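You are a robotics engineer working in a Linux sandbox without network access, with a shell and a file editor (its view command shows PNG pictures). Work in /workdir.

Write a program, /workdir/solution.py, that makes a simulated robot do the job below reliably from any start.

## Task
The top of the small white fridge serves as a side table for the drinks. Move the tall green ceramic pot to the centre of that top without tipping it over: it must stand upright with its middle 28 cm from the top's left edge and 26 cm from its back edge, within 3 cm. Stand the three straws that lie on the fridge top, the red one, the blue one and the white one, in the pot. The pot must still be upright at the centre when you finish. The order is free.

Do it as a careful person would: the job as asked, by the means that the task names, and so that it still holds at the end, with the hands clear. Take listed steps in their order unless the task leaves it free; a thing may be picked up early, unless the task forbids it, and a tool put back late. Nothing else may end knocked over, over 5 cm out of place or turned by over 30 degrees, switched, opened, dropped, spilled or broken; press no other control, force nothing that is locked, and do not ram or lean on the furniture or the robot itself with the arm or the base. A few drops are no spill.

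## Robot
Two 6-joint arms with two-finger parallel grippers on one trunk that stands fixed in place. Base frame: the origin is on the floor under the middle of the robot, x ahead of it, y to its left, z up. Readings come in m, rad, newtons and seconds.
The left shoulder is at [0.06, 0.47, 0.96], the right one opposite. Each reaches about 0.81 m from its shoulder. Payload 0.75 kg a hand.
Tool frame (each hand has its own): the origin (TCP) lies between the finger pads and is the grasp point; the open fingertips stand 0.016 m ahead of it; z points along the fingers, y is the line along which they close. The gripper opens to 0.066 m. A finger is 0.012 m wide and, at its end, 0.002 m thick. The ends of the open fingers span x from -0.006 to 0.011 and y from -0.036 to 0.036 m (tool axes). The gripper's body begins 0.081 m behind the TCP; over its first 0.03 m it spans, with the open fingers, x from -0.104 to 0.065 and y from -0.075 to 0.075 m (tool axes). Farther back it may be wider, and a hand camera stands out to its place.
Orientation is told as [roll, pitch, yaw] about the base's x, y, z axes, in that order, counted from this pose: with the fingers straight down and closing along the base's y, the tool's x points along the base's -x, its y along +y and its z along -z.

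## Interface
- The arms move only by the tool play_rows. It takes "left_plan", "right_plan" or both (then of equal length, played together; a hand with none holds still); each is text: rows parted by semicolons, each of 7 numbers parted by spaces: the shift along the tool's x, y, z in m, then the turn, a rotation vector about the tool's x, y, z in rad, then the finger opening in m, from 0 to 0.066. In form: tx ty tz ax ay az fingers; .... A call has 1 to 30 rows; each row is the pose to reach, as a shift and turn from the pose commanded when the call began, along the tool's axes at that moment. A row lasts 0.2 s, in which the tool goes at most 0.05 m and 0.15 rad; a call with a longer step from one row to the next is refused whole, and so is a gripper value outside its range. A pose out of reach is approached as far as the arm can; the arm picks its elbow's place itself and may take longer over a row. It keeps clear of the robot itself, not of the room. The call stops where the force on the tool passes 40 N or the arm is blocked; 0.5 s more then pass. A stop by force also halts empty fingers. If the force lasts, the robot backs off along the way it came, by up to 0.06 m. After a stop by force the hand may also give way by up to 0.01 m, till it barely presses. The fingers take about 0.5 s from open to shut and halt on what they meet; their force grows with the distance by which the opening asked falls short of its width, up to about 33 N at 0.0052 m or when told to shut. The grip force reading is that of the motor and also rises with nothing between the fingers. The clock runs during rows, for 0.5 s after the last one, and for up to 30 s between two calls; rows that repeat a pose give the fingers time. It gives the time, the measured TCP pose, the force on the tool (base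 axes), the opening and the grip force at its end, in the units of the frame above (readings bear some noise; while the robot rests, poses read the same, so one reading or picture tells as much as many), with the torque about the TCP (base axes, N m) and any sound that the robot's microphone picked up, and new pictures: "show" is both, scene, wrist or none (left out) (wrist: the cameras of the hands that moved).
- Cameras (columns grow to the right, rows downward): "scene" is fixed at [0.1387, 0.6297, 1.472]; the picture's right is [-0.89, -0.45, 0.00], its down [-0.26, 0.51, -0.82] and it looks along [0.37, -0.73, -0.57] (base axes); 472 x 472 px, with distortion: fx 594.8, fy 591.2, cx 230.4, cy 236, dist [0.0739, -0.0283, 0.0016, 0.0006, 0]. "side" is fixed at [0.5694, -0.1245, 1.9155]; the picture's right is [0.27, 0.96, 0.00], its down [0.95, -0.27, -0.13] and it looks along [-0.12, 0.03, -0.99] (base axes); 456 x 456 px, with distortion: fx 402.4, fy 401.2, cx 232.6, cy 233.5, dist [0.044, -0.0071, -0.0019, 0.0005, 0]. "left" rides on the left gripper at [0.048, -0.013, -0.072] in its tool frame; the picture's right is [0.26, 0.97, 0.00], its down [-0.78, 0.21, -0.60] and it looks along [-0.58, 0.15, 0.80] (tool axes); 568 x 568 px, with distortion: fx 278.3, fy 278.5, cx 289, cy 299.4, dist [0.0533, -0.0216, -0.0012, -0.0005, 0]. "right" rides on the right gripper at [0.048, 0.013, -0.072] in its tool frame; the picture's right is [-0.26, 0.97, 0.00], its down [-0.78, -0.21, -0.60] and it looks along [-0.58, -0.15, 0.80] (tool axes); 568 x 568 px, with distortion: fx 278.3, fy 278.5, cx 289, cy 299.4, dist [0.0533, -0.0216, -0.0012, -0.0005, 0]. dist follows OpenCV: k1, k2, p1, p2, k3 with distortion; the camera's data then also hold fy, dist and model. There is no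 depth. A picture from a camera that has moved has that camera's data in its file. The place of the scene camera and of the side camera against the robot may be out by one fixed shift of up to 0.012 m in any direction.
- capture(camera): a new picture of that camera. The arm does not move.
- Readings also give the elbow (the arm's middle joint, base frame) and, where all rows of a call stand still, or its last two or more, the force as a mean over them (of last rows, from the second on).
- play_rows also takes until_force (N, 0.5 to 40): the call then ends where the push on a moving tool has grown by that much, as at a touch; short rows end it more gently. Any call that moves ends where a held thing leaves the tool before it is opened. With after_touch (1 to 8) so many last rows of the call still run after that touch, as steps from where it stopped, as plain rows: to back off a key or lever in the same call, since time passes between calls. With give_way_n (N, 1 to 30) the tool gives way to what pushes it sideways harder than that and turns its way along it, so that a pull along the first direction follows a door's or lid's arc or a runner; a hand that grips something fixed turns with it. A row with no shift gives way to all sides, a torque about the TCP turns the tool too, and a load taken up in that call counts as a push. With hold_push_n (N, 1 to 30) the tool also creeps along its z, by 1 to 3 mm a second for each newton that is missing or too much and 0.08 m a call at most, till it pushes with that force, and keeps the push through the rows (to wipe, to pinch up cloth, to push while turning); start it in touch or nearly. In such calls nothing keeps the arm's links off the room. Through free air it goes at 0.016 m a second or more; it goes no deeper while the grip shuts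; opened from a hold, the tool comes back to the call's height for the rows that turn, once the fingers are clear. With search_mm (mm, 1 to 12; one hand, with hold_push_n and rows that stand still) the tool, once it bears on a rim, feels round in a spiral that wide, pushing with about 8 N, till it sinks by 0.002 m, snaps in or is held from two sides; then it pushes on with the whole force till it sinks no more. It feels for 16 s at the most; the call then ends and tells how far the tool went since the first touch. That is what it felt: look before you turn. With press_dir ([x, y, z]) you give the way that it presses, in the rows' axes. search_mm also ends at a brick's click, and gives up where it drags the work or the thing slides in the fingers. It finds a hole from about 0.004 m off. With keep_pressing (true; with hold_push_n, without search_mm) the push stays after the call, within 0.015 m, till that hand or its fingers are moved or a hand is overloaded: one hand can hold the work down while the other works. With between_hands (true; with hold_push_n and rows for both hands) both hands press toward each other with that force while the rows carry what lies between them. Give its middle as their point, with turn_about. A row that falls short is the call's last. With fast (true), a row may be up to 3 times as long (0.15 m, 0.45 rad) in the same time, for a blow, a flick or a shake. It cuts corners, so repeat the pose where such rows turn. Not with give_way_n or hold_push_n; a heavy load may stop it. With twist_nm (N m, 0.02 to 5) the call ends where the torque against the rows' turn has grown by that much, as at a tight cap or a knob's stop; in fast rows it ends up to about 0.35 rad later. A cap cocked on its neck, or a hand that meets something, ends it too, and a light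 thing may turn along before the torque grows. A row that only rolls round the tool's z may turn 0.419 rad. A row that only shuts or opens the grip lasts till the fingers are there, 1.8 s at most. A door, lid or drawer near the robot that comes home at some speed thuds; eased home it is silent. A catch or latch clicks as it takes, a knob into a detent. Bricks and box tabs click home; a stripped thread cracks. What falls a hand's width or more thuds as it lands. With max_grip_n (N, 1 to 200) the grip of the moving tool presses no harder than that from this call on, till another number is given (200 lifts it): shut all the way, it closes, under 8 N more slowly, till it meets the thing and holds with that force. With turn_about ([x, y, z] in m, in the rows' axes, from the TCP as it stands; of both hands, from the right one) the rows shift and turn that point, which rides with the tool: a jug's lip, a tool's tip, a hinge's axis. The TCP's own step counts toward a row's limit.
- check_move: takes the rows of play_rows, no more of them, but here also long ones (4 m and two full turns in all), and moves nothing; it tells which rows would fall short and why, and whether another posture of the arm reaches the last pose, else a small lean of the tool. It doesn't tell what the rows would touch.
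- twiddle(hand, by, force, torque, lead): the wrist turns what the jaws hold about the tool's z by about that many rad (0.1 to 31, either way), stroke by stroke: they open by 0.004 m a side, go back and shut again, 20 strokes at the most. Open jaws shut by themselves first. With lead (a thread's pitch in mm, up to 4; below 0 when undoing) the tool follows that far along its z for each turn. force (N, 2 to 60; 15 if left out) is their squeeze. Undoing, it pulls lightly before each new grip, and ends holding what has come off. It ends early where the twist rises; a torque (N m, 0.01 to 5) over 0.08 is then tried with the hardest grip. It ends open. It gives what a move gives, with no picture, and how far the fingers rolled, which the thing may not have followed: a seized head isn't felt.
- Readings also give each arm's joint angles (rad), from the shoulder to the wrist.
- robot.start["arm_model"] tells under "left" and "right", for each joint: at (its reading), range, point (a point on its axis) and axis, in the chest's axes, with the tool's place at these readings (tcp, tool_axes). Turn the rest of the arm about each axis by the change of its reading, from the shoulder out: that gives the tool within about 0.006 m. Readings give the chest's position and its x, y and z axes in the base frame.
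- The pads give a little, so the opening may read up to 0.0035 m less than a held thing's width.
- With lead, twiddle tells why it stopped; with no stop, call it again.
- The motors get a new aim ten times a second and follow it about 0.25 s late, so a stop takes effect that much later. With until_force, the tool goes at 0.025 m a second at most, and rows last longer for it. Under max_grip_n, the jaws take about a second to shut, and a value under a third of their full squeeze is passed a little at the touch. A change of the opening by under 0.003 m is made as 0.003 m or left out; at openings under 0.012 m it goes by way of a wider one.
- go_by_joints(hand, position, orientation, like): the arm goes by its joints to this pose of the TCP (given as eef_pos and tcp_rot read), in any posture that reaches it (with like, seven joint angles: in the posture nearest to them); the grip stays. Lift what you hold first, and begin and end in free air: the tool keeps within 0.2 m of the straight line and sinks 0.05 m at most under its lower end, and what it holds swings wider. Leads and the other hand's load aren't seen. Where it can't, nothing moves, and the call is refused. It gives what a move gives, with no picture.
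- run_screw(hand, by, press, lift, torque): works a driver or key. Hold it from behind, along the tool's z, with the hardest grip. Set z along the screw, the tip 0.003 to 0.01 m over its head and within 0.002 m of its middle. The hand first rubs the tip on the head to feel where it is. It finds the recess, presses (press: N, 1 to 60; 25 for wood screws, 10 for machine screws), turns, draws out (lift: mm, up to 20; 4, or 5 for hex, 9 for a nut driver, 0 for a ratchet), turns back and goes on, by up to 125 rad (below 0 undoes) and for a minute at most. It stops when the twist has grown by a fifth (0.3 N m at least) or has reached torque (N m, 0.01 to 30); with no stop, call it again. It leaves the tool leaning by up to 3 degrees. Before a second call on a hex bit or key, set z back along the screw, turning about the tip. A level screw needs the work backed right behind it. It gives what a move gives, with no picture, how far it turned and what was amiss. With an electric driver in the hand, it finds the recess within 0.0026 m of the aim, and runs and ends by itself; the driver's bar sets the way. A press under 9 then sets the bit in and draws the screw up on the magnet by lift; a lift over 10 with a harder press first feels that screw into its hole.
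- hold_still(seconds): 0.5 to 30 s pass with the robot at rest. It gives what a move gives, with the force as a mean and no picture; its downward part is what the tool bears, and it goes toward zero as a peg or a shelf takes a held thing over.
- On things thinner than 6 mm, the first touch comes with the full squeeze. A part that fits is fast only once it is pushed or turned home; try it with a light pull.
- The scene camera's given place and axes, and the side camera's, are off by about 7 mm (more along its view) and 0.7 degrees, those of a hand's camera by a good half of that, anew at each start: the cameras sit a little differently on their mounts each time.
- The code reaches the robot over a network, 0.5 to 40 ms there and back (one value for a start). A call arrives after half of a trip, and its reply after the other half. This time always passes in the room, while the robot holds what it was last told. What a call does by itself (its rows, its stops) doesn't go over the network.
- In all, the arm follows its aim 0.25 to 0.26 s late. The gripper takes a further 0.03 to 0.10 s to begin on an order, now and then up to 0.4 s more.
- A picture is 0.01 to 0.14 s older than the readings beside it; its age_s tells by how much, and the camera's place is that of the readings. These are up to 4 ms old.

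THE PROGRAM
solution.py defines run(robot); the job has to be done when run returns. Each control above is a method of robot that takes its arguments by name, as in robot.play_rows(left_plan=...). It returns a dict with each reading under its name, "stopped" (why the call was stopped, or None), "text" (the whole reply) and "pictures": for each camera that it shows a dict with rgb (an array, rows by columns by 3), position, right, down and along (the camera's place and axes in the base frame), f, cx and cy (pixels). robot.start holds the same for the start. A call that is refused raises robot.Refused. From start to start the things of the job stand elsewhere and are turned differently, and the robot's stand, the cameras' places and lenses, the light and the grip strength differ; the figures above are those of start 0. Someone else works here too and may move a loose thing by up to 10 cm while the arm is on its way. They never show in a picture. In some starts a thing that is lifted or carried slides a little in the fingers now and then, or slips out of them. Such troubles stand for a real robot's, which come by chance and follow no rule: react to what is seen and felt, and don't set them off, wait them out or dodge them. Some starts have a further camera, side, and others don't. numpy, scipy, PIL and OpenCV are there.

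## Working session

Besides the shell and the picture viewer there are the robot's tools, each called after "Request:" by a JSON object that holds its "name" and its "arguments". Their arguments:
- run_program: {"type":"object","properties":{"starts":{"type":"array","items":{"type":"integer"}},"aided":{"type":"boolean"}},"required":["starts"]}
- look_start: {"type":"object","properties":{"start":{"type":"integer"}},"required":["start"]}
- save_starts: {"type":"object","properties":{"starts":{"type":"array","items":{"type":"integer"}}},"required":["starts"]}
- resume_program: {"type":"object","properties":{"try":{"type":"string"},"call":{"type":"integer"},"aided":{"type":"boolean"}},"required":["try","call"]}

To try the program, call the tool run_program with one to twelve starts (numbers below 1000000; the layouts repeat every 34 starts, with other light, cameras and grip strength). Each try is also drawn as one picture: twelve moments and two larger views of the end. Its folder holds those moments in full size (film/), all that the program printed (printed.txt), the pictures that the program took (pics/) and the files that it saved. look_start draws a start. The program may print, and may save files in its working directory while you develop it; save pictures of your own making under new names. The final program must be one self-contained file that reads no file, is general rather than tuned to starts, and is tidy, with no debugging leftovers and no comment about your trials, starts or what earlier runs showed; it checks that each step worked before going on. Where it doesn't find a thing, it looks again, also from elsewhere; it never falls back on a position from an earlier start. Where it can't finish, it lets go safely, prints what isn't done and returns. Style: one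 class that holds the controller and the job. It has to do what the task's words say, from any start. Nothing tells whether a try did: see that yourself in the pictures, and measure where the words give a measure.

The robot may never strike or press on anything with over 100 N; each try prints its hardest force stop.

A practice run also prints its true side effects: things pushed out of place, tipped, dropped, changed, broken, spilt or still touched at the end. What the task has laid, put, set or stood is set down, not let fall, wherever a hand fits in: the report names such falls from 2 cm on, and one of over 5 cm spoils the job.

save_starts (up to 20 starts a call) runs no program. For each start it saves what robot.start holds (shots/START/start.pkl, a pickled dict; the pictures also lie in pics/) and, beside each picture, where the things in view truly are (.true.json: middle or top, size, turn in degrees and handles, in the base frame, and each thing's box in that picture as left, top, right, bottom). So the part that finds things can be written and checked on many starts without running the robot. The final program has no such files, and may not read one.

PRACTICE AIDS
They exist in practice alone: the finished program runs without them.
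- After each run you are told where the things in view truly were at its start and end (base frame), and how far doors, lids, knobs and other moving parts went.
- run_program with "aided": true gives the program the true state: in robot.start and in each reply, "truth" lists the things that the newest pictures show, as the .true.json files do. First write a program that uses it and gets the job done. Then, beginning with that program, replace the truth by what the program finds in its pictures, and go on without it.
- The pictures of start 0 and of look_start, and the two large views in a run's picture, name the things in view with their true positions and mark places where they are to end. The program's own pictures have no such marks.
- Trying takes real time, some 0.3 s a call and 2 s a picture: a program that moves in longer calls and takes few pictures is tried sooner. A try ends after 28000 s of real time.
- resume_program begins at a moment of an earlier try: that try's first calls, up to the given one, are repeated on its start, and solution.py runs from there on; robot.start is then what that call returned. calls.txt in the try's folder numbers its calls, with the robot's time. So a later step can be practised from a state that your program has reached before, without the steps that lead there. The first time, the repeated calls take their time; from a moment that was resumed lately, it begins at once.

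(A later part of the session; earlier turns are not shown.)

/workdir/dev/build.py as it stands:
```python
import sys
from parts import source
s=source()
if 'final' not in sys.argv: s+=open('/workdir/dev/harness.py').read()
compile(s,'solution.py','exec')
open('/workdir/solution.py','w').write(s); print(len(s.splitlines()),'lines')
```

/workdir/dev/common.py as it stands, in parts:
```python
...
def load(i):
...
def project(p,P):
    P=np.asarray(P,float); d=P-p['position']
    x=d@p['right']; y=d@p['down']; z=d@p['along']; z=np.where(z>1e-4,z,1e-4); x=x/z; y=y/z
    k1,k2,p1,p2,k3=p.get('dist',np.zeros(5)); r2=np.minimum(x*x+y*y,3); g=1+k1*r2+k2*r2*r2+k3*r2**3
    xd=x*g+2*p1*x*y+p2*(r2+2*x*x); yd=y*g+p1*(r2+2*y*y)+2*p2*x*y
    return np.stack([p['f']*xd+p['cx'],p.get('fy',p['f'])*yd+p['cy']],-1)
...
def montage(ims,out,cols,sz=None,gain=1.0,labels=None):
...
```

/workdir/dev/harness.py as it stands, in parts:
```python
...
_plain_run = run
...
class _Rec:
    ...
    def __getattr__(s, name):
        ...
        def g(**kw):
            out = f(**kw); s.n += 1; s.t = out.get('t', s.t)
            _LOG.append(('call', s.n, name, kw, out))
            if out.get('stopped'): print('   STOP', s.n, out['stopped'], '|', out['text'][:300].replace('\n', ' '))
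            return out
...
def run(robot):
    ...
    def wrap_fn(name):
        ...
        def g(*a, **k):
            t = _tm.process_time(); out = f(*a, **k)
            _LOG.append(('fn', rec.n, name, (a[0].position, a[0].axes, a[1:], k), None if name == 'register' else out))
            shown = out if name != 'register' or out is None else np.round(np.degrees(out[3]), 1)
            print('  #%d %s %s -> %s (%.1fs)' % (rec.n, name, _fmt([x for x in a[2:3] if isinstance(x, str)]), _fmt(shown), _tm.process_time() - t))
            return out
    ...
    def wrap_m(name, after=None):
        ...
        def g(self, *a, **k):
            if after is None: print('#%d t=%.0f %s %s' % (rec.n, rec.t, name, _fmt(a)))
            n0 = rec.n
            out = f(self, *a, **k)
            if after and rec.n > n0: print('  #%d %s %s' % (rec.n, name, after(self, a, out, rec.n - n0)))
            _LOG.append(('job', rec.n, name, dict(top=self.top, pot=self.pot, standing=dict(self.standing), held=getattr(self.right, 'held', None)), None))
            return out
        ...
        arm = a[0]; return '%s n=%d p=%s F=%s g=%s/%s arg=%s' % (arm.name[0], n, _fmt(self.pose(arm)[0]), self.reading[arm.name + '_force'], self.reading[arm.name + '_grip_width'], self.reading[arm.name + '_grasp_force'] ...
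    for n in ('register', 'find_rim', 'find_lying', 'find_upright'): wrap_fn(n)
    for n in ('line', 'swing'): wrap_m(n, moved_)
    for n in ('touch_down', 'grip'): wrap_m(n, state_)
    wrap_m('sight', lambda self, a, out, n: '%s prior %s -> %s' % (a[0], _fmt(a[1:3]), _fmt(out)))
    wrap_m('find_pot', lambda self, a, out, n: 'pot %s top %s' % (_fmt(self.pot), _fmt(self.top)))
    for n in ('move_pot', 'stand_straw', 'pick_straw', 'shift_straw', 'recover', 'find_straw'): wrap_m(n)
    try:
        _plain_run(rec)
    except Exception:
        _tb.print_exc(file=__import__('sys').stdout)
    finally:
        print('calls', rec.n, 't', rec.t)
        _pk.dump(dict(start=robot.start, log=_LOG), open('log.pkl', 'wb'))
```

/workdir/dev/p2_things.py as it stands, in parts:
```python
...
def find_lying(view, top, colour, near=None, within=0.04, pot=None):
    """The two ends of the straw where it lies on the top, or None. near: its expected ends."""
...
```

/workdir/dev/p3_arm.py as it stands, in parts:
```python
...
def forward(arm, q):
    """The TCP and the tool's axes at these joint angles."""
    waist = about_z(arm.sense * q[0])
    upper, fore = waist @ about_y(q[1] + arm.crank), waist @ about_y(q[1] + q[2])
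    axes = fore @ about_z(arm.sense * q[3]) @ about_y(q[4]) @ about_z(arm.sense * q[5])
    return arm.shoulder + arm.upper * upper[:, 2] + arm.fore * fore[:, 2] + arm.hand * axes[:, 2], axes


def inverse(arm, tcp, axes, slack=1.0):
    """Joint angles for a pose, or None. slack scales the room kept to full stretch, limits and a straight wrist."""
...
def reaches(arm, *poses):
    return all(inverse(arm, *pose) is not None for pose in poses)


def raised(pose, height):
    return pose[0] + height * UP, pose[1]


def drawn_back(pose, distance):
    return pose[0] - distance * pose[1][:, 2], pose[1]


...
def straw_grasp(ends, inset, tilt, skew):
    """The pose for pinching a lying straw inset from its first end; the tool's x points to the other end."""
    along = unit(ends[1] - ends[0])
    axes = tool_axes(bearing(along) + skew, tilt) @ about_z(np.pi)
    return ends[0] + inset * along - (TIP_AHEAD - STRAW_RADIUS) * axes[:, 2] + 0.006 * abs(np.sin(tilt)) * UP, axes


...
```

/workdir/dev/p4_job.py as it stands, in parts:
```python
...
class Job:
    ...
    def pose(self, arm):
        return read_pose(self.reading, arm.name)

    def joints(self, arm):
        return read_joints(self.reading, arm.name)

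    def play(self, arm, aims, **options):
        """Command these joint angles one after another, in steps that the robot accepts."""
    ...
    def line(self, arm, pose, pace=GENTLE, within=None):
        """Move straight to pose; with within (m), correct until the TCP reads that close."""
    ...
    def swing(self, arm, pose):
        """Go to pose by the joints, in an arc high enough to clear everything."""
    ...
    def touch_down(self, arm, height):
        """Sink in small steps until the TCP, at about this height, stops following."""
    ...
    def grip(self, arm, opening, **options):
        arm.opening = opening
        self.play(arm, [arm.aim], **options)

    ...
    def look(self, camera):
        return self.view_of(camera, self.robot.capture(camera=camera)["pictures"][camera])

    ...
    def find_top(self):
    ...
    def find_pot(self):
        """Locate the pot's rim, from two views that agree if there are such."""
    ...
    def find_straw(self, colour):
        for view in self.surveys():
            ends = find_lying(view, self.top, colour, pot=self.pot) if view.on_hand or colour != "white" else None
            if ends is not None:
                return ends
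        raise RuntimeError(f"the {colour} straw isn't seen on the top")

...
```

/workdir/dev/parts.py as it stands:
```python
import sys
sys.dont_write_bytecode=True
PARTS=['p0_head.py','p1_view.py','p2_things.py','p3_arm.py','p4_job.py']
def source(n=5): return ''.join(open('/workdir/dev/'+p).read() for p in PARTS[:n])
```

View /workdir/dev/o.png

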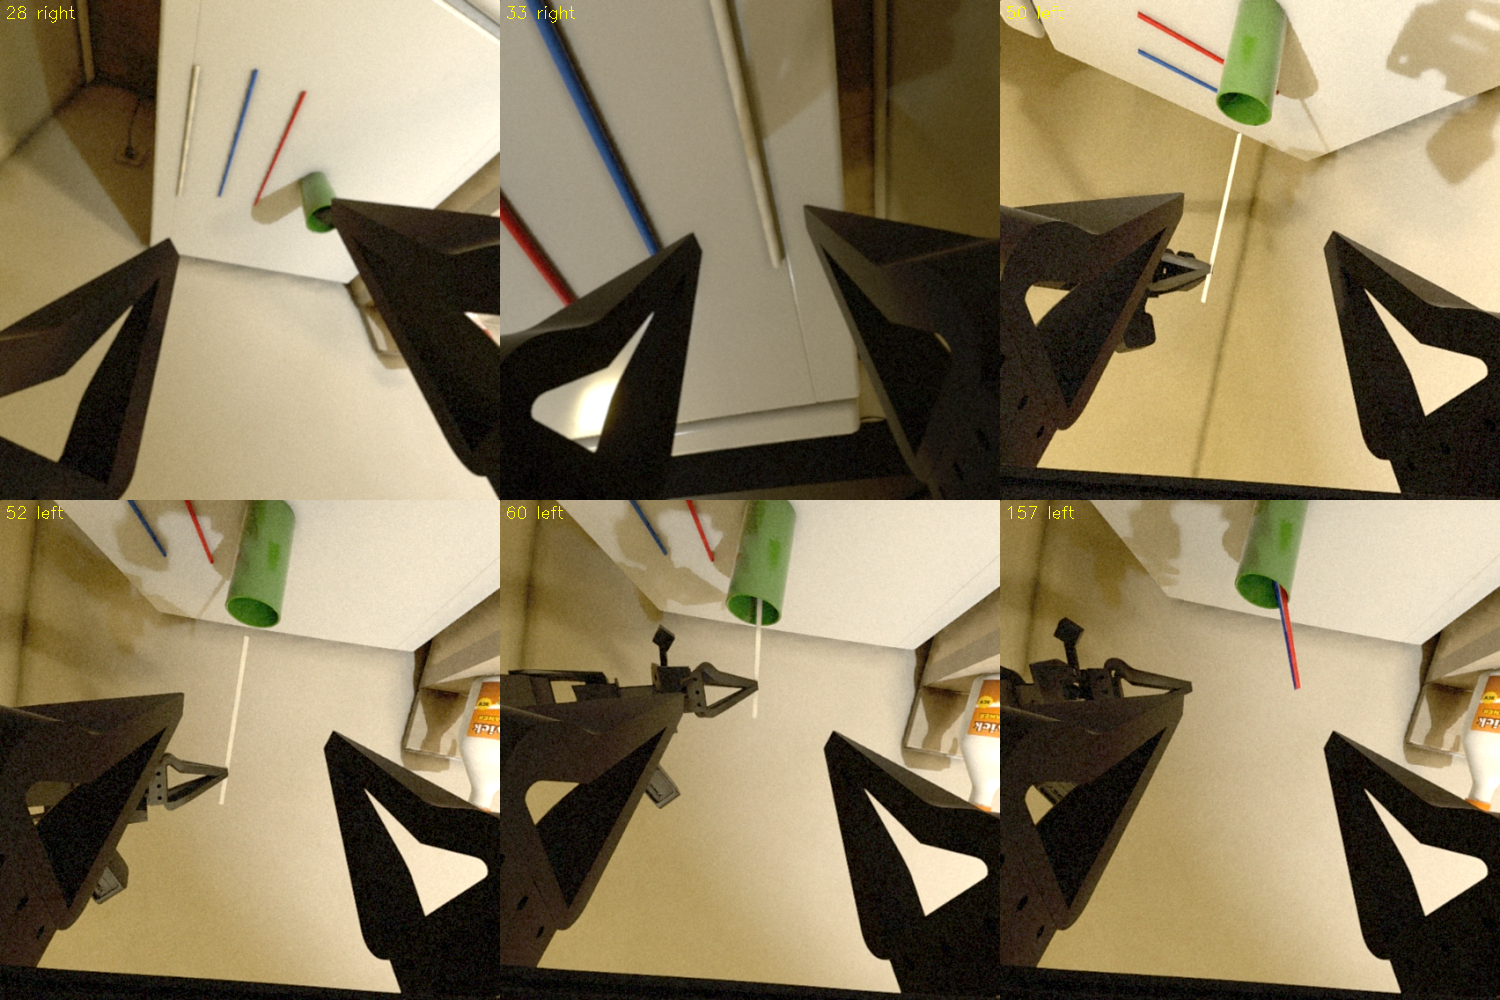

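View /workdir/runs/007_start2/film.png

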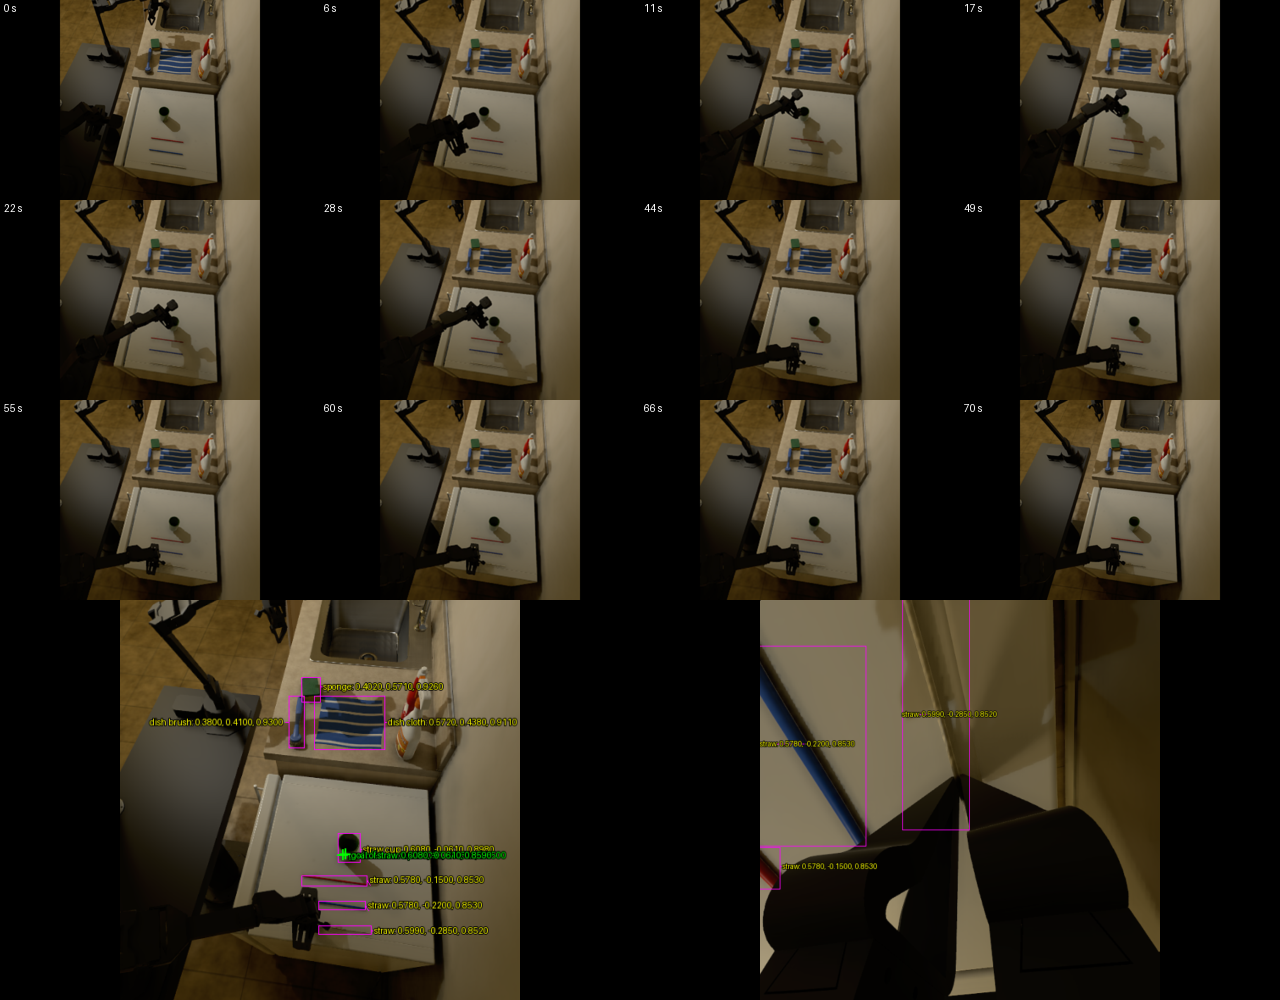

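```bash
cd /workdir; cat > solution.py <<'EOF'
def run(robot):
    def g(*ws,z=0,**k):
        r=robot.play_rows(right_plan=';'.join('0 0 %.4f 0 0 0 %.5f'%(z*(i+1)/len(ws),w) for i,w in enumerate(ws)),**k)
        print(ws,k,r['t'],r['right_grip_width'],r['right_grasp_force'],r['right_eef_pos'],r['right_force'],r['stopped'])
    g(.018,.014,.011); g(.007); g(.0035); g(.0035)
    g(*[.0035]*6,z=-.06); g(.0035)
    robot.capture(camera='right')
EOF
cd dev; python3 -B -c "
import pickle
from common import *
ims=[]
for run,ns in(('005_start2',(52,50,60)),('006_start2',(58,113,169))):
  D=pickle.load(open(f'/workdir/runs/{run}/log.pkl','rb')); last=None
  for e in D['log']:
    if e[0]!='call': continue
    if 'right_eef_pos' in e[4]: last=e[4]
    if e[1] in ns:
        p=e[4]['pictures']['left']; u,v=project(p,np.array(last['right_eef_pos'])).astype(int)
        im=p['rgb'][v-35:v+35,u-30:u+40].astype(float); im=255*(im/im.max())**.7
        ims.append(cv2.resize(im.astype(np.uint8),(420,420),interpolation=cv2.INTER_CUBIC))
montage(ims,'o.png',3)
"
```

```text
(no output)
```

Request:
{"name": "resume_program", "arguments": {"try": "006_start2", "call": 47}}

```text
start 2: the program ran to its end; ended at 61 s after 7 calls; force stops 0; side effects: long straw broken; long straw is still touched; picture: runs/008_start2/film.png
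truly, at the start (base frame, m): straw cup middle [0.541, -0.004, 0.898], turned -81.0 degrees; fridge top top [0.6, -0.06, 0.85], turned -90.0 degrees; straw middle [0.578, -0.15, 0.853], turned -90.0 degrees; straw cup top [0.541, -0.004, 0.859], turned -81.0 degrees; straw middle [0.578, -0.22, 0.853], turned -90.0 degrees; straw middle [0.598, -0.29, 0.853], turned -90.0 degrees; sponge middle [0.402, 0.571, 0.926]; dish brush middle [0.38, 0.41, 0.93], turned -85.0 degrees; dish cloth middle [0.572, 0.438, 0.911], its own corners [[0.445, 0.556, 0.913], [0.452, 0.319, 0.911], [0.692, 0.325, 0.911], [0.684, 0.562, 0.911]], 100% lying open
truly, at the end (base frame, m): straw cup middle [0.608, -0.061, 0.898], turned -90.0 degrees; straw middle [0.578, -0.15, 0.853], turned -90.0 degrees; straw middle [0.578, -0.22, 0.853], turned -90.0 degrees; straw middle [0.586, -0.284, 0.895], turned -89.0 degrees; sponge middle [0.402, 0.571, 0.926]; dish brush middle [0.38, 0.41, 0.93], turned -85.0 degrees; dish cloth middle [0.572, 0.438, 0.911], its own corners [[0.445, 0.556, 0.913], [0.452, 0.319, 0.911], [0.692, 0.325, 0.911], [0.684, 0.562, 0.911]], 100% lying open
(0.018, 0.014, 0.011) {} 55.2 0.0113 1.3 [0.5316, -0.2805, 0.8669] [-0.4, 1.8, 6.0] None
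(0.007,) {} 55.9 0.0075 0.7 [0.5315, -0.28, 0.8669] [4.5, 3.6, 6.4] None
(0.0035,) {} 57.5 0.0035 0.9 [0.5315, -0.281, 0.8669] [2.3, 1.6, 2.4] stopped in row 1 (right hand): the held thing left the tool; the commanded pose is now the measured one
(0.0035,) {} 58.2 0.0035 1.0 [0.5315, -0.2809, 0.8669] [2.5, 1.4, 1.7] None
(0.0035, 0.0035, 0.0035, 0.0035, 0.0035, 0.0035) {} 60.0 0.0035 0.6 [0.5196, -0.283, 0.9101] [-1.5, -0.6, -9.5] None
(0.0035,) {} 60.7 0.0035 0.6 [0.5197, -0.2828, 0.9105] [-1.4, -1.9, -8.7] None
```

View /workdir/dev/o.png

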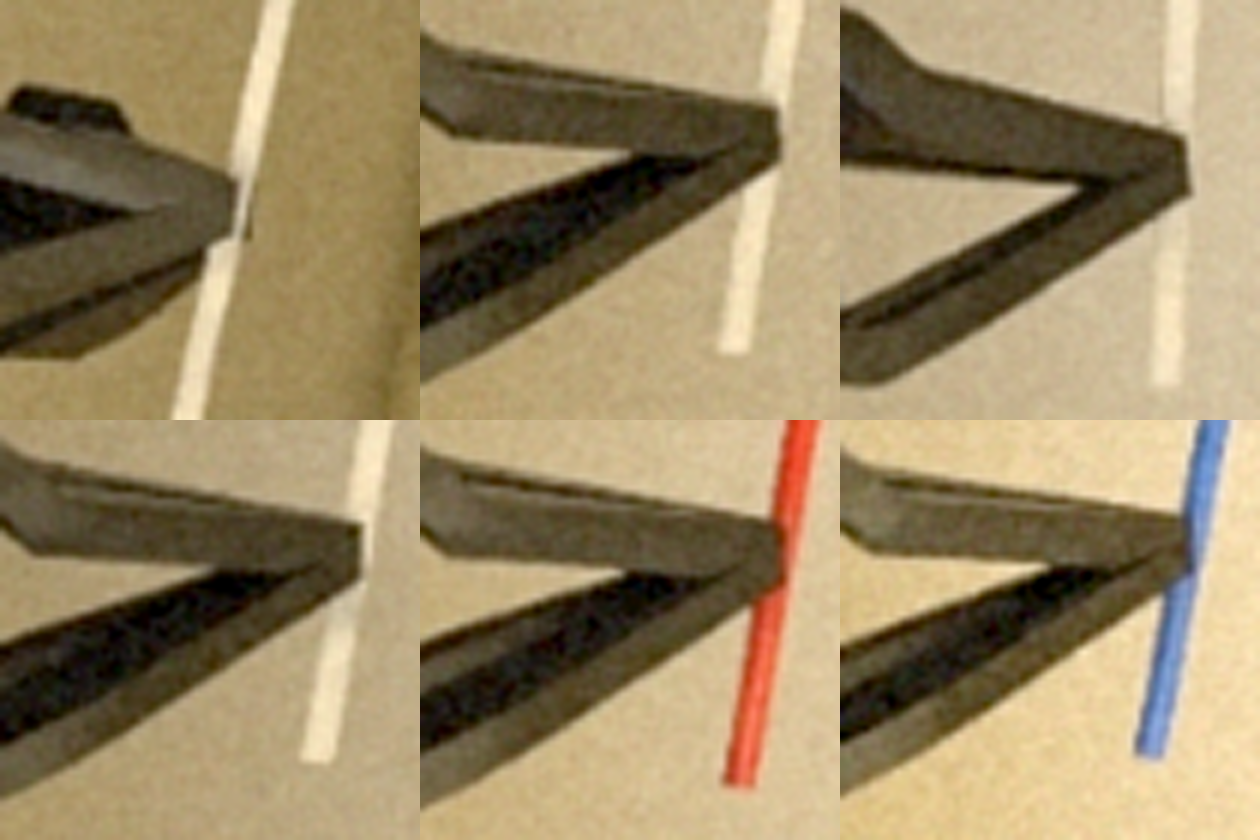

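View /workdir/runs/008_start2/film.png

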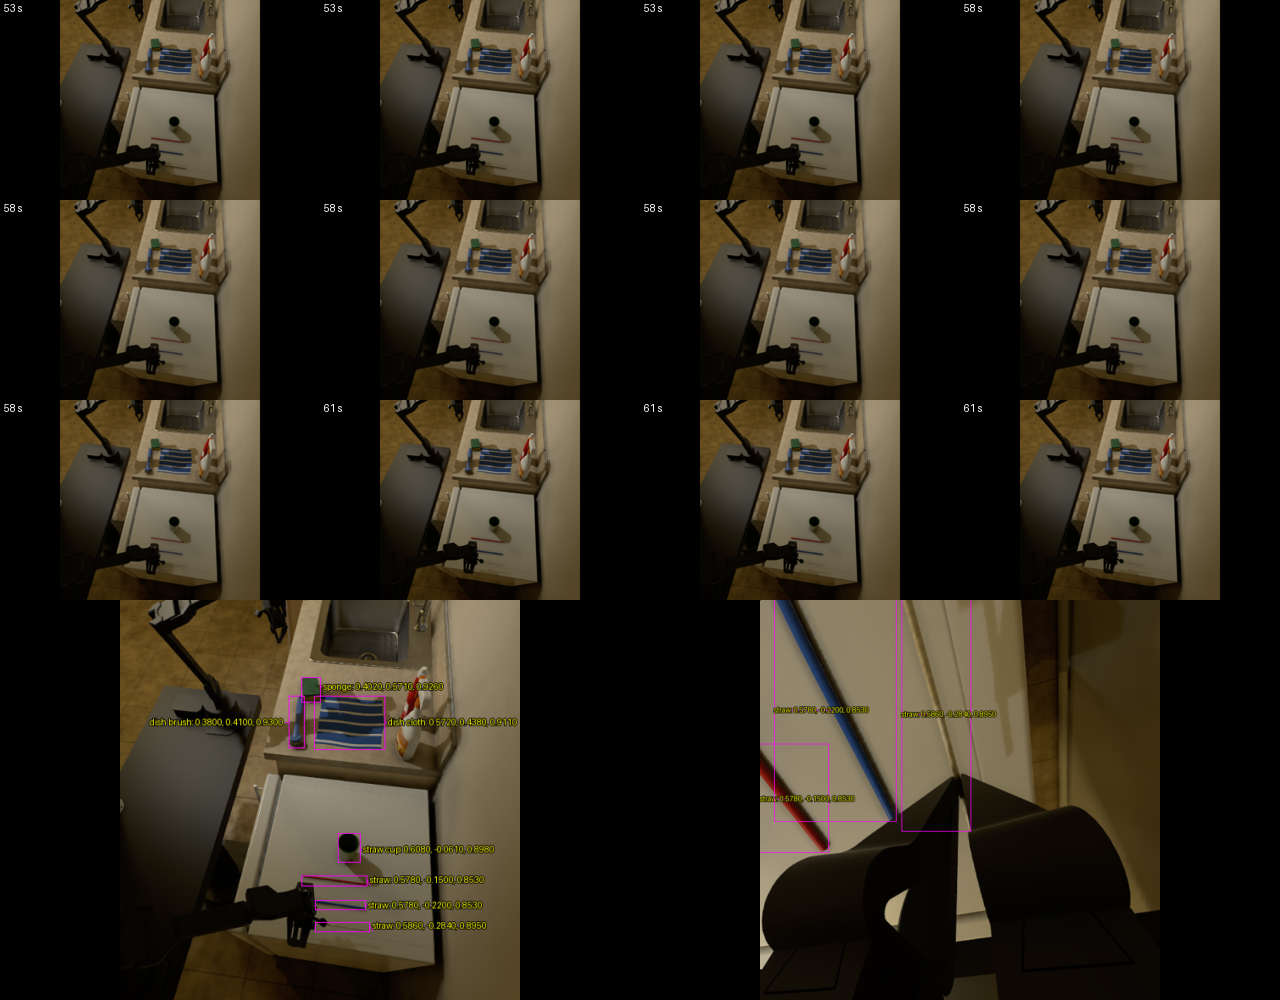

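```bash
cd /workdir/dev; cat > exp2.py <<'EOF'

def _run(self):
    self.find_top(); self.find_pot(); arm=self.right; out=[]
    for colour,back in(('white',.008),('blue',.012),('red',.009)):
        ends=self.find_straw(colour); ends=ends[np.argsort(ends[:,0])]; style=(.04,.2,0.)
        if not reaches(arm,straw_grasp(ends,*style)): style=(.04,.3,-.1)
        arm.opening = WIDE_OPEN
        self.swing(arm, drawn_back(straw_grasp(ends, *style), 0.10))
        for distance in (0.035, 0.012):
            ends = find_lying(self.look(arm.name), self.top, colour, ends, 0.04 if distance > 0.02 else 0.02, self.pot)
            grasp = straw_grasp(ends, *style)
            arm.opening = 0.045 if distance > 0.02 else 0.026
            self.line(arm, raised(grasp, distance), within=0.003)
        self.touch_down(arm, grasp[0][2]); s='%s z=%.4f '%(colour,self.pose(arm)[0][2])
        def g(w):
            arm.opening=w; self.play(arm,[arm.aim]); return '%.1f/%.1f'%(self.reading['right_grip_width']*1e3,self.reading['right_grasp_force'])
        s+=' 12:'+g(.012)
        try:
            for w in(5.5,5,4.5,4,3.5,3,2.5):
                g(max(back,w*1e-3+.0032)); s+='  %.1f:'%w; s+=g(w*1e-3)
        except RuntimeError: s+='STOP %.1f/%.1f'%(self.reading['right_grip_width']*1e3,self.reading['right_grasp_force'])
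        out.append(s); g(.03)
        self.line(arm, drawn_back(raised(self.pose(arm), 0.03), 0.07))
    print('\n'*40+'\n'.join(out))
Job.run=_run
EOF
python3 -B build.py; cat exp2.py >> ../solution.py
python3 - <<'EOF'
s=open('/workdir/dev/harness.py').read()
s=s.replace("""def run(robot):
    rec = _Rec(robot); G = globals()""","""def run(robot):
    import builtins
    _out = open('trace.txt', 'w')
    globals()['_trace'] = lambda *a: (builtins.print(*a, file=_out), _out.flush())
    rec = _Rec(robot); G = globals()""")
s=s.replace("print('   STOP'","_trace('   STOP'").replace("print('  #%d","_trace('  #%d").replace("print('#%d","_trace('#%d")
s=s.replace("""    try:
        _plain_run(rec)""","""    G['print'] = lambda *a: (builtins.print(*a), _trace('PRINT', *a))
    try:
        _plain_run(rec)""")
open('/workdir/dev/harness.py','w').write(s)
EOF
sed -i "s/print('\\\\n'\*40+'/print('/" exp2.py; tail -2 exp2.py; python3 -B build.py; cat exp2.py >> ../solution.py
```

```text
988 lines
    print('\n'.join(out))
Job.run=_run
992 lines
```

Request:
{"name": "run_program", "arguments": {"starts": [1,5,12,16], "aided": true}}

```text
start 1: the program ran to its end; ended at 144 s after 108 calls; force stops 0; side effects: long straw broken; long straw broken; long straw broken; picture: runs/009_start1/film.png
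truly, at the start (base frame, m): straw cup middle [0.411, -0.057, 0.898], turned 155.0 degrees; fridge top top [0.6, -0.06, 0.85], turned -90.0 degrees; straw middle [0.578, -0.15, 0.853], turned -90.0 degrees; straw cup top [0.411, -0.057, 0.859], turned 155.0 degrees; straw middle [0.578, -0.22, 0.853], turned -90.0 degrees; straw middle [0.598, -0.29, 0.853], turned -90.0 degrees; dish brush middle [0.38, 0.41, 0.93], turned -85.0 degrees
truly, at the end (base frame, m): straw cup middle [0.411, -0.057, 0.898], turned 155.0 degrees; fridge top top [0.6, -0.06, 0.85], turned -90.0 degrees; straw middle [0.579, -0.144, 0.852], turned -89.0 degrees; straw cup top [0.411, -0.057, 0.859], turned 155.0 degrees; straw middle [0.578, -0.213, 0.852], turned 91.0 degrees; straw middle [0.599, -0.283, 0.852], turned 92.0 degrees; dish brush middle [0.38, 0.41, 0.93], turned -85.0 degrees; dish cloth middle [0.572, 0.438, 0.911], its own corners [[0.444, 0.556, 0.913], [0.452, 0.319, 0.911], [0.692, 0.325, 0.911], [0.684, 0.562, 0.911]], 100% lying open
white z=0.8669  12:12.5/0.4  5.5:6.0/0.0  5.0:4.7/0.7  4.5:4.2/1.0  4.0:4.2/0.7  3.5:3.9/0.0  3.0:3.1/0.1  2.5:2.6/0.4
blue z=0.8669  12:12.0/0.3  5.5:6.0/0.1  5.0:5.5/0.6  4.5:4.2/1.3  4.0:3.9/1.0  3.5:3.6/2.7  3.0:3.4/3.5  2.5:2.6/3.1
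red z=0.8670  12:11.7/0.0  5.5:4.9/0.1  5.0:4.4/0.0  4.5:3.9/0.1  4.0:4.9/0.0  3.5:3.6/0.3  3.0:3.1/0.0  2.5:2.9/1.5
calls 108 t 143.7

start 5: the program ran to its end; ended at 133 s after 95 calls; force stops 0; side effects: long straw broken; long straw broken; long straw broken; picture: runs/009_start5/film.png
truly, at the start (base frame, m): straw cup middle [0.592, 0.115, 0.898], turned -171.0 degrees; fridge top top [0.6, -0.06, 0.85], turned -90.0 degrees; straw middle [0.578, -0.15, 0.853], turned -90.0 degrees; straw cup top [0.592, 0.115, 0.859], turned -171.0 degrees; straw middle [0.578, -0.22, 0.853], turned -90.0 degrees; straw middle [0.598, -0.29, 0.853], turned -90.0 degrees; sponge middle [0.402, 0.571, 0.926]; dish brush middle [0.38, 0.41, 0.93], turned -85.0 degrees; dish cloth middle [0.572, 0.438, 0.911], its own corners [[0.444, 0.556, 0.913], [0.452, 0.319, 0.911], [0.692, 0.325, 0.911], [0.684, 0.562, 0.911]], 100% lying open
truly, at the end (base frame, m): straw cup middle [0.592, 0.115, 0.898], turned -171.0 degrees; fridge top top [0.6, -0.06, 0.85], turned -90.0 degrees; straw middle [0.579, -0.146, 0.852], turned -89.0 degrees; straw cup top [0.592, 0.115, 0.859], turned -171.0 degrees; straw middle [0.579, -0.214, 0.852], turned -89.0 degrees; straw middle [0.599, -0.284, 0.852], turned -90.0 degrees; sponge middle [0.402, 0.571, 0.926]; dish brush middle [0.38, 0.41, 0.93], turned -85.0 degrees; dish cloth middle [0.572, 0.438, 0.911], its own corners [[0.444, 0.556, 0.913], [0.452, 0.319, 0.911], [0.692, 0.325, 0.911], [0.684, 0.562, 0.911]], 100% lying open
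white z=0.8662  12:13.6/3.4  5.5:6.2/2.9  5.0:3.9/0.1  4.5:3.9/0.1  4.0:4.8/0.1  3.5:3.7/0.0  3.0:3.0/0.9  2.5:2.8/2.4
blue z=0.8663  12:13.1/3.6  5.5:7.6/4.0  5.0:5.7/0.0  4.5:3.7/0.1  4.0:3.2/0.5  3.5:3.0/0.7  3.0:3.9/0.1  2.5:2.3/2.4
red z=0.8665  12:13.1/5.7  5.5:6.9/5.2  5.0:4.1/0.0  4.5:4.4/0.7  4.0:5.1/0.1  3.5:3.9/0.2  3.0:3.7/0.3  2.5:2.8/1.6
calls 95 t 132.5

start 12: the program ran to its end; ended at 142 s after 100 calls; force stops 0; side effects: long straw broken; long straw broken; picture: runs/009_start12/film.png
truly, at the start (base frame, m): straw cup middle [0.411, -0.034, 0.898], turned -81.0 degrees; fridge top top [0.6, -0.16, 0.85], turned -90.0 degrees; straw middle [0.578, -0.25, 0.853], turned -90.0 degrees; straw cup top [0.411, -0.034, 0.859], turned -81.0 degrees; straw middle [0.578, -0.32, 0.853], turned -90.0 degrees; straw middle [0.598, -0.39, 0.853], turned -90.0 degrees; dish brush middle [0.38, 0.31, 0.93], turned -85.0 degrees
truly, at the end (base frame, m): straw cup middle [0.411, -0.034, 0.898], turned -81.0 degrees; fridge top top [0.6, -0.16, 0.85], turned -90.0 degrees; straw middle [0.579, -0.257, 0.852], turned -92.0 degrees; straw cup top [0.411, -0.034, 0.859], turned -81.0 degrees; straw middle [0.579, -0.326, 0.852], turned -92.0 degrees; straw middle [0.598, -0.39, 0.853], turned -90.0 degrees; sponge middle [0.402, 0.471, 0.926]; dish brush middle [0.38, 0.31, 0.93], turned -85.0 degrees; dish cloth middle [0.572, 0.338, 0.911], its own corners [[0.444, 0.456, 0.913], [0.452, 0.219, 0.911], [0.692, 0.225, 0.911], [0.684, 0.462, 0.911]], 100% lying open
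white z=0.8805  12:12.2/0.1  5.5:6.1/0.0  5.0:5.8/0.0  4.5:3.5/0.0  4.0:3.8/0.0  3.5:3.8/0.1  3.0:3.8/0.0  2.5:2.9/0.1
blue z=0.8661  12:13.1/2.8  5.5:7.0/2.8  5.0:5.1/1.0  4.5:5.4/0.0  4.0:4.5/0.1  3.5:3.2/0.3  3.0:2.9/1.1  2.5:STOP 2.6/2.5
red z=0.8660  12:13.1/3.7  5.5:6.7/3.2  5.0:4.5/0.1  4.5:3.8/0.1  4.0:3.8/0.2  3.5:3.8/0.1  3.0:3.5/0.1  2.5:2.6/3.2
calls 100 t 142.1

start 16: the program ran to its end; ended at 99 s after 64 calls; force stops 0; side effects: none; picture: runs/009_start16/film.png
truly, at the start (base frame, m): straw cup middle [0.574, 0.108, 0.898], turned -101.0 degrees; fridge top top [0.6, -0.01, 0.85], turned -90.0 degrees; straw middle [0.578, -0.1, 0.853], turned -90.0 degrees; straw cup top [0.574, 0.108, 0.859], turned -101.0 degrees; straw middle [0.578, -0.17, 0.853], turned -90.0 degrees; straw middle [0.598, -0.24, 0.853], turned -90.0 degrees; sponge middle [0.402, 0.621, 0.926]; dish brush middle [0.38, 0.46, 0.93], turned -85.0 degrees; dish cloth middle [0.572, 0.488, 0.911], its own corners [[0.445, 0.606, 0.913], [0.452, 0.369, 0.911], [0.692, 0.375, 0.911], [0.684, 0.612, 0.911]], 100% lying open
truly, at the end (base frame, m): straw cup middle [0.574, 0.108, 0.898], turned -101.0 degrees; fridge top top [0.6, -0.01, 0.85], turned -90.0 degrees; straw middle [0.578, -0.088, 0.853], turned -88.0 degrees; straw cup top [0.574, 0.108, 0.859], turned -101.0 degrees; straw middle [0.579, -0.161, 0.853], turned -90.0 degrees; straw middle [0.599, -0.225, 0.853], turned -89.0 degrees; sponge middle [0.402, 0.621, 0.926]; dish brush middle [0.38, 0.46, 0.93], turned -85.0 degrees; dish cloth middle [0.572, 0.488, 0.911], its own corners [[0.445, 0.606, 0.913], [0.452, 0.369, 0.911], [0.692, 0.375, 0.911], [0.684, 0.612,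 0.911]], 100% lying open
white z=0.8666  12:12.2/0.0  5.5:5.9/2.0  5.0:STOP 5.0/1.7
blue z=0.8668  12:12.2/0.1  5.5:STOP 5.2/1.6
red z=0.8667  12:12.2/0.9  5.5:5.9/1.3  5.0:STOP 5.0/1.7
calls 64 t 99.2
```

```bash
cd /workdir/dev; python3 -B -c "
import pickle
D=pickle.load(open('../runs/009_start12/log.pkl','rb'))
for e in D['log']:
    if e[0]=='call' and 6<=e[1]<=20 and 'right_eef_pos' in e[4]: r=e[4]; print(e[1],r['t'],r['right_eef_pos'],r['right_tcp_rot'],r['right_force'],r['right_joint angles'])
"; grep STOP ../runs/009_start16/trace.txt | cut -c1-160; sed -n 10,24p ../runs/009_start12/trace.txt | cut -c1-170
cat > exp3.py <<'EOF'

def _run(self):
    self.find_top(); self.find_pot(); arm=self.right; out=[]
    for colour,N in zip(('white','blue','red'),FORCES):
        ends=self.find_straw(colour); ends=ends[np.argsort(ends[:,0])]; style=(.04,.2,0.)
        if not reaches(arm,straw_grasp(ends,*style)): style=(.04,.3,-.1)
        arm.opening = WIDE_OPEN
        self.swing(arm, drawn_back(straw_grasp(ends, *style), 0.10))
        for distance in (0.035, 0.012):
            ends = find_lying(self.look(arm.name), self.top, colour, ends, 0.04 if distance > 0.02 else 0.02, self.pot)
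            grasp = straw_grasp(ends, *style)
            arm.opening = 0.045 if distance > 0.02 else 0.03
            self.line(arm, raised(grasp, distance), within=0.003)
        for _ in range(3):
            self.touch_down(arm, grasp[0][2]); z0=self.pose(arm)[0][2]
            if z0<.869: break
        s='%s N=%g z=%.4f up:'%(colour,N,z0)
        q=self.joints(arm); up=inverse(arm,*raised(forward(arm,q),.01),slack=0)-q
        lead=np.where(np.abs(up)>.002,np.where(up>0,np.array(FRICTION_LAG[0]),np.array(FRICTION_LAG[1])),0)
        a0=arm.aim.copy()
        for share in np.arange(.5,1.3,.05):
            self.play(arm,[a0+share*(q+lead-a0)]); d=self.pose(arm)[0][2]-z0; s+=' %.1f'%(d*1e3)
            if d>.0006: break
        s+=' |'
        for k in range(6):
            try: self.grip(arm,0.0,max_grip_n=N)
            except RuntimeError: s+=' STOP'
            r=self.robot.capture(camera='right'); p=self.pose(arm)[0]
            t=min((t for t in r['truth'] if t['name']=='straw'),key=lambda t:abs(t['centre'][1]-p[1]))
            s+='  %.1f/%.1f(%.1f)'%(self.reading['right_grip_width']*1e3,self.reading['right_grasp_force'],(p[2]-z0)*1e3)
            flat=t['foot_top_z'][1]<.8555
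            self.grip(arm,.02)
            if flat: s+=' FLAT %s'%t['foot_top_z']; break
        out.append(s)
        self.line(arm, drawn_back(raised(self.pose(arm), 0.03), 0.07))
    print('\n'.join(out))
Job.run=_run
FORCES=(5,3.5,7)
EOF
python3 -B build.py; cat exp3.py >> ../solution.py
```

```text
7 13.3 [0.4673, -0.3521, 1.1783] [-0.007, -0.299, 0.557] [-13.7, -4.8, -9.7] [0.243, 0.108, 0.0, 1.061, 0.086, 1.686, -0.291]
9 20.9 [0.5171, -0.3784, 1.0194] [-0.152, 0.148, 2.466] [2.6, 1.7, 6.5] [0.206, 0.227, 0.0, 1.426, -0.017, 1.278, -2.269]
10 23.6 [0.518, -0.3913, 0.9657] [0.006, 0.199, -3.141] [2.0, 0.9, 5.3] [0.188, 0.26, 0.0, 1.557, -0.045, 1.131, -2.939]
12 26.1 [0.4556, -0.4332, 0.9052] [-0.005, 0.204, 3.122] [15.8, 3.2, -1.8] [0.103, 0.126, 0.0, 1.967, -0.026, 0.846, -3.005]
14 27.4 [0.4337, -0.4407, 0.8816] [-0.007, 0.201, 3.098] [13.7, 2.0, -3.5] [0.089, 0.106, 0.0, 2.086, -0.03, 0.749, -2.991]
15 28.1 [0.4349, -0.4406, 0.8816] [-0.007, 0.209, 3.098] [11.3, 1.3, 0.2] [0.089, 0.106, 0.0, 2.089, -0.03, 0.738, -2.991]
16 28.9 [0.4347, -0.4407, 0.8805] [-0.009, 0.213, 3.098] [10.1, 1.2, 0.4] [0.089, 0.106, 0.0, 2.093, -0.03, 0.73, -2.991]
17 29.8 [0.4349, -0.4421, 0.8807] [0.0, 0.215, 3.091] [3.8, -0.4, -1.2] [0.091, 0.106, 0.0, 2.093, -0.045, 0.73, -2.972]
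18 31.1 [0.4348, -0.4418, 0.8807] [0.0, 0.215, 3.093] [-1.0, -1.2, -1.5] [0.091, 0.105, 0.0, 2.093, -0.045, 0.73, -2.971]
19 32.3 [0.4348, -0.4418, 0.8807] [0.0, 0.215, 3.093] [3.9, 0.1, -1.0] [0.091, 0.105, 0.0, 2.093, -0.045, 0.73, -2.971]
20 33.5 [0.4347, -0.4418, 0.8807] [0.0, 0.215, 3.093] [0.0, -0.1, 0.5] [0.091, 0.105, 0.0, 2.093, -0.045, 0.73, -2.971]
   STOP 22 stopped in row 1 (right hand): the held thing left the tool; the commanded pose is now the measured one | t: 30.8 left_eef_pos: [0.2977, 0.5776, 1.14
   STOP 41 stopped in row 1 (right hand): the held thing left the tool; the commanded pose is now the measured one | t: 61.5 left_eef_pos: [0.2978, 0.5774, 1.14
   STOP 62 stopped in row 1 (right hand): the held thing left the tool; the commanded pose is now the measured one | t: 95.9 left_eef_pos: [0.2977, 0.5773, 1.14
PRINT white z=0.8666  12:12.2/0.0  5.5:5.9/2.0  5.0:STOP 5.0/1.7
blue z=0.8668  12:12.2/0.1  5.5:STOP 5.2/1.6
red z=0.8667  12:12.2/0.9  5.5:5.9/1.3  5.0:STOP 5.0/1.7
  #5 find_rim () -> [0.4084,-0.0402,0.9472] (0.1s)
  #6 register () -> [0.1,0.2,0.4] (0.3s)
  #6 find_rim () -> [0.4088,-0.037,0.9474] (0.2s)
  #6 find_pot pot [0.4086,-0.0386,0.9469] top [0.5988,-0.1666,0.8519,0.0016]
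#6 t=11 find_straw (white)
  #7 swing l n=1 p=[0.297,0.5842,1.1419] err=[-3.   4.2  0. ] 1.3deg F=[2.1, 1.0, -8.0] g=0.0659
  #8 register () -> [0.9,-0.6,2.6] (0.2s)
  #8 find_lying (white) -> [[0.4993,-0.3896,0.8549],[0.6963,-0.3896,0.8549]] (2.4s)
  #10 swing r n=2 p=[0.518,-0.3913,0.9657] err=[ 1.1 -1.7 -1.1] 0.3deg F=[2.0, 0.9, 5.3] g=0.0659
  #11 find_lying (white) -> [[0.4175,-0.4349,0.8549],[0.6145,-0.4384,0.8549]] (0.1s)
  #12 line r n=1 p=[0.4556,-0.4332,0.9052] err=[0.7 2.4 1.4] 0.4deg F=[15.8, 3.2, -1.8] g=0.0451
  #13 find_lying (white) -> [[0.3968,-0.4385,0.8549],[0.5937,-0.4454,0.8549]] (0.1s)
  #14 line r n=1 p=[0.4337,-0.4407,0.8816] err=[-0.5 -0.9  0.8] 0.6deg F=[13.7, 2.0, -3.5] g=0.0259
  #16 touch_down r n=2 p=[0.4347,-0.4407,0.8805] F=[10.1, 1.2, 0.4] g=0.0259/0.1 arg=(0.8688)
  #33 line r n=1 p=[0.4193,-0.4414,0.98] err=[-0.6 -0.2  0.9] 0.2deg F=[2.1, 0.1, -8.7] g=0.0301
992 lines
```

Request:
{"name": "run_program", "arguments": {"starts": [1,5,12], "aided": true}}

```text
start 1: the program ran to its end; ended at 133 s after 107 calls; force stops 0; side effects: long straw broken; long straw broken; long straw broken; picture: runs/010_start1/film.png
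truly, at the start (base frame, m): straw cup middle [0.411, -0.057, 0.898], turned 155.0 degrees; fridge top top [0.6, -0.06, 0.85], turned -90.0 degrees; straw middle [0.578, -0.15, 0.853], turned -90.0 degrees; straw cup top [0.411, -0.057, 0.859], turned 155.0 degrees; straw middle [0.578, -0.22, 0.853], turned -90.0 degrees; straw middle [0.598, -0.29, 0.853], turned -90.0 degrees; dish brush middle [0.38, 0.41, 0.93], turned -85.0 degrees
truly, at the end (base frame, m): straw cup middle [0.411, -0.057, 0.898], turned 155.0 degrees; fridge top top [0.6, -0.06, 0.85], turned -90.0 degrees; straw middle [0.579, -0.147, 0.852], turned -90.0 degrees; straw cup top [0.411, -0.057, 0.859], turned 155.0 degrees; straw middle [0.579, -0.214, 0.851], turned 91.0 degrees; straw middle [0.599, -0.292, 0.852], turned -89.0 degrees; dish brush middle [0.38, 0.41, 0.93], turned -85.0 degrees; dish cloth middle [0.572, 0.438, 0.911], its own corners [[0.444, 0.556, 0.913], [0.452, 0.319, 0.911], [0.692, 0.325, 0.911], [0.684, 0.562, 0.911]], 100% lying open
white N=5 z=0.8670 up: 0.5 2.7 |  1.8/19.2(3.0)  0.0/23.1(3.9)  0.0/4.6(3.9)  0.0/18.6(3.8)  0.0/19.4(3.7)  0.0/19.8(3.9)
blue N=3.5 z=0.8672 up: 0.3 1.3 |  2.6/10.4(1.4)  0.0/14.5(2.7) FLAT [0.848, 0.855]
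red N=7 z=0.8673 up: 0.9 |  2.1/12.3(1.6)  0.0/17.3(4.1)  0.0/5.9(4.0)  0.0/19.6(4.0)  0.0/3.9(4.0)  0.0/3.7(4.0)
calls 107 t 133.3

start 5: the program ran to its end; ended at 124 s after 94 calls; force stops 0; side effects: long straw broken; long straw broken; long straw broken; picture: runs/010_start5/film.png
truly, at the start (base frame, m): straw cup middle [0.592, 0.115, 0.898], turned -171.0 degrees; fridge top top [0.6, -0.06, 0.85], turned -90.0 degrees; straw middle [0.578, -0.15, 0.853], turned -90.0 degrees; straw cup top [0.592, 0.115, 0.859], turned -171.0 degrees; straw middle [0.578, -0.22, 0.853], turned -90.0 degrees; straw middle [0.598, -0.29, 0.853], turned -90.0 degrees; sponge middle [0.402, 0.571, 0.926]; dish brush middle [0.38, 0.41, 0.93], turned -85.0 degrees; dish cloth middle [0.572, 0.438, 0.911], its own corners [[0.444, 0.556, 0.913], [0.452, 0.319, 0.911], [0.692, 0.325, 0.911], [0.684, 0.562, 0.911]], 100% lying open
truly, at the end (base frame, m): straw cup middle [0.592, 0.115, 0.898], turned -171.0 degrees; fridge top top [0.6, -0.06, 0.85], turned -90.0 degrees; straw middle [0.579, -0.146, 0.852], turned -89.0 degrees; straw cup top [0.592, 0.115, 0.859], turned -171.0 degrees; straw middle [0.579, -0.221, 0.852], turned 89.0 degrees; straw middle [0.598, -0.285, 0.852], turned -90.0 degrees; sponge middle [0.402, 0.571, 0.926]; dish brush middle [0.38, 0.41, 0.93], turned -85.0 degrees; dish cloth middle [0.572, 0.438, 0.911], its own corners [[0.444, 0.556, 0.913], [0.452, 0.319, 0.911], [0.692, 0.325, 0.911], [0.684, 0.562, 0.911]], 100% lying open
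white N=5 z=0.8662 up: 0.1 0.4 0.7 |  1.2/33.5(1.1)  1.8/7.2(1.4)  1.2/32.7(1.6)  0.0/15.3(3.4) FLAT [0.848, 0.855]
blue N=3.5 z=0.8665 up: 0.2 0.4 0.5 0.3 0.7 |  1.8/31.3(1.6)  0.0/16.1(3.8)  0.0/19.2(4.3)  0.0/19.5(4.3)  0.0/19.4(4.2)  0.0/19.4(4.0)
red N=7 z=0.8665 up: 0.2 0.9 |  1.4/17.5(1.7)  1.6/11.7(1.6) FLAT [0.849, 0.855]
calls 94 t 123.5

start 12: the program ran to its end; ended at 138 s after 107 calls; force stops 0; side effects: long straw broken; long straw broken; picture: runs/010_start12/film.png
truly, at the start (base frame, m): straw cup middle [0.411, -0.034, 0.898], turned -81.0 degrees; fridge top top [0.6, -0.16, 0.85], turned -90.0 degrees; straw middle [0.578, -0.25, 0.853], turned -90.0 degrees; straw cup top [0.411, -0.034, 0.859], turned -81.0 degrees; straw middle [0.578, -0.32, 0.853], turned -90.0 degrees; straw middle [0.598, -0.39, 0.853], turned -90.0 degrees; dish brush middle [0.38, 0.31, 0.93], turned -85.0 degrees
truly, at the end (base frame, m): straw cup middle [0.411, -0.034, 0.898], turned -81.0 degrees; fridge top top [0.6, -0.16, 0.85], turned -90.0 degrees; straw middle [0.58, -0.25, 0.851], turned 90.0 degrees; straw cup top [0.411, -0.034, 0.859], turned -81.0 degrees; straw middle [0.578, -0.3, 0.852], turned -90.0 degrees; straw middle [0.598, -0.39, 0.853], turned -90.0 degrees; sponge middle [0.402, 0.471, 0.926]; dish brush middle [0.38, 0.31, 0.93], turned -85.0 degrees; dish cloth middle [0.572, 0.338, 0.911], its own corners [[0.444, 0.456, 0.913], [0.452, 0.219, 0.911], [0.692, 0.225, 0.911], [0.684, 0.462, 0.911]], 100% lying open
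white N=5 z=0.8650 up: 0.2 1.1 |  0.0/6.5(1.4)  0.0/19.3(1.4)  0.0/19.1(1.3)  0.0/18.9(1.2)  0.0/19.3(1.2)  0.0/1.1(1.2)
blue N=3.5 z=0.8661 up: 0.1 0.4 0.5 2.2 | STOP  0.0/5.8(2.8)  0.0/18.7(3.2)  0.0/19.3(3.1) FLAT [0.848, 0.855]
red N=7 z=0.8661 up: 0.2 0.3 1.3 |  1.6/7.8(1.6)  1.3/19.4(1.8)  0.0/14.4(3.5) FLAT [0.848, 0.855]
calls 107 t 137.9
```

```bash
cd /workdir; cat > solution.py <<'EOF'
import numpy as np, pickle
def run(robot):
    log=[]; t=[0]
    def g(tag,*ws,**k):
        p=';'.join('0 0 0 0 0 0 %.5f'%(w*1e-3) for w in ws)
        r=robot.play_rows(right_plan=p,left_plan=p,**k)
        log.append((tag,ws,round(r['t']-t[0],2),r['right_grip_width']*1e3,r['right_grasp_force'],r['left_grip_width']*1e3,r['left_grasp_force'])); t[0]=r['t']
    for a in (30,12,8.6):
        for k in range(10): g('A%g'%a,a); g('B%g'%a,5.5)
    for k in range(6): g('C0',12); g('C',*np.linspace(12,5.5,14)[1:])
    for k in range(4): g('D0',12); g('D1',6.5); g('D2',6.0); g('D3',5.5)
    for k in range(3): g('E0',20); g('E1',19); g('E2',18); g('E3',17); g('E4',16)
    for k in range(6): g('F0',2); g('F',5.5)
    for k in range(4): g('G0',12); g('G',5.5,5.5,5.5,5.5); g('G2',5.5)
    pickle.dump(log,open('grip.pkl','wb'))
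EOF
```

```text
(no output)
```

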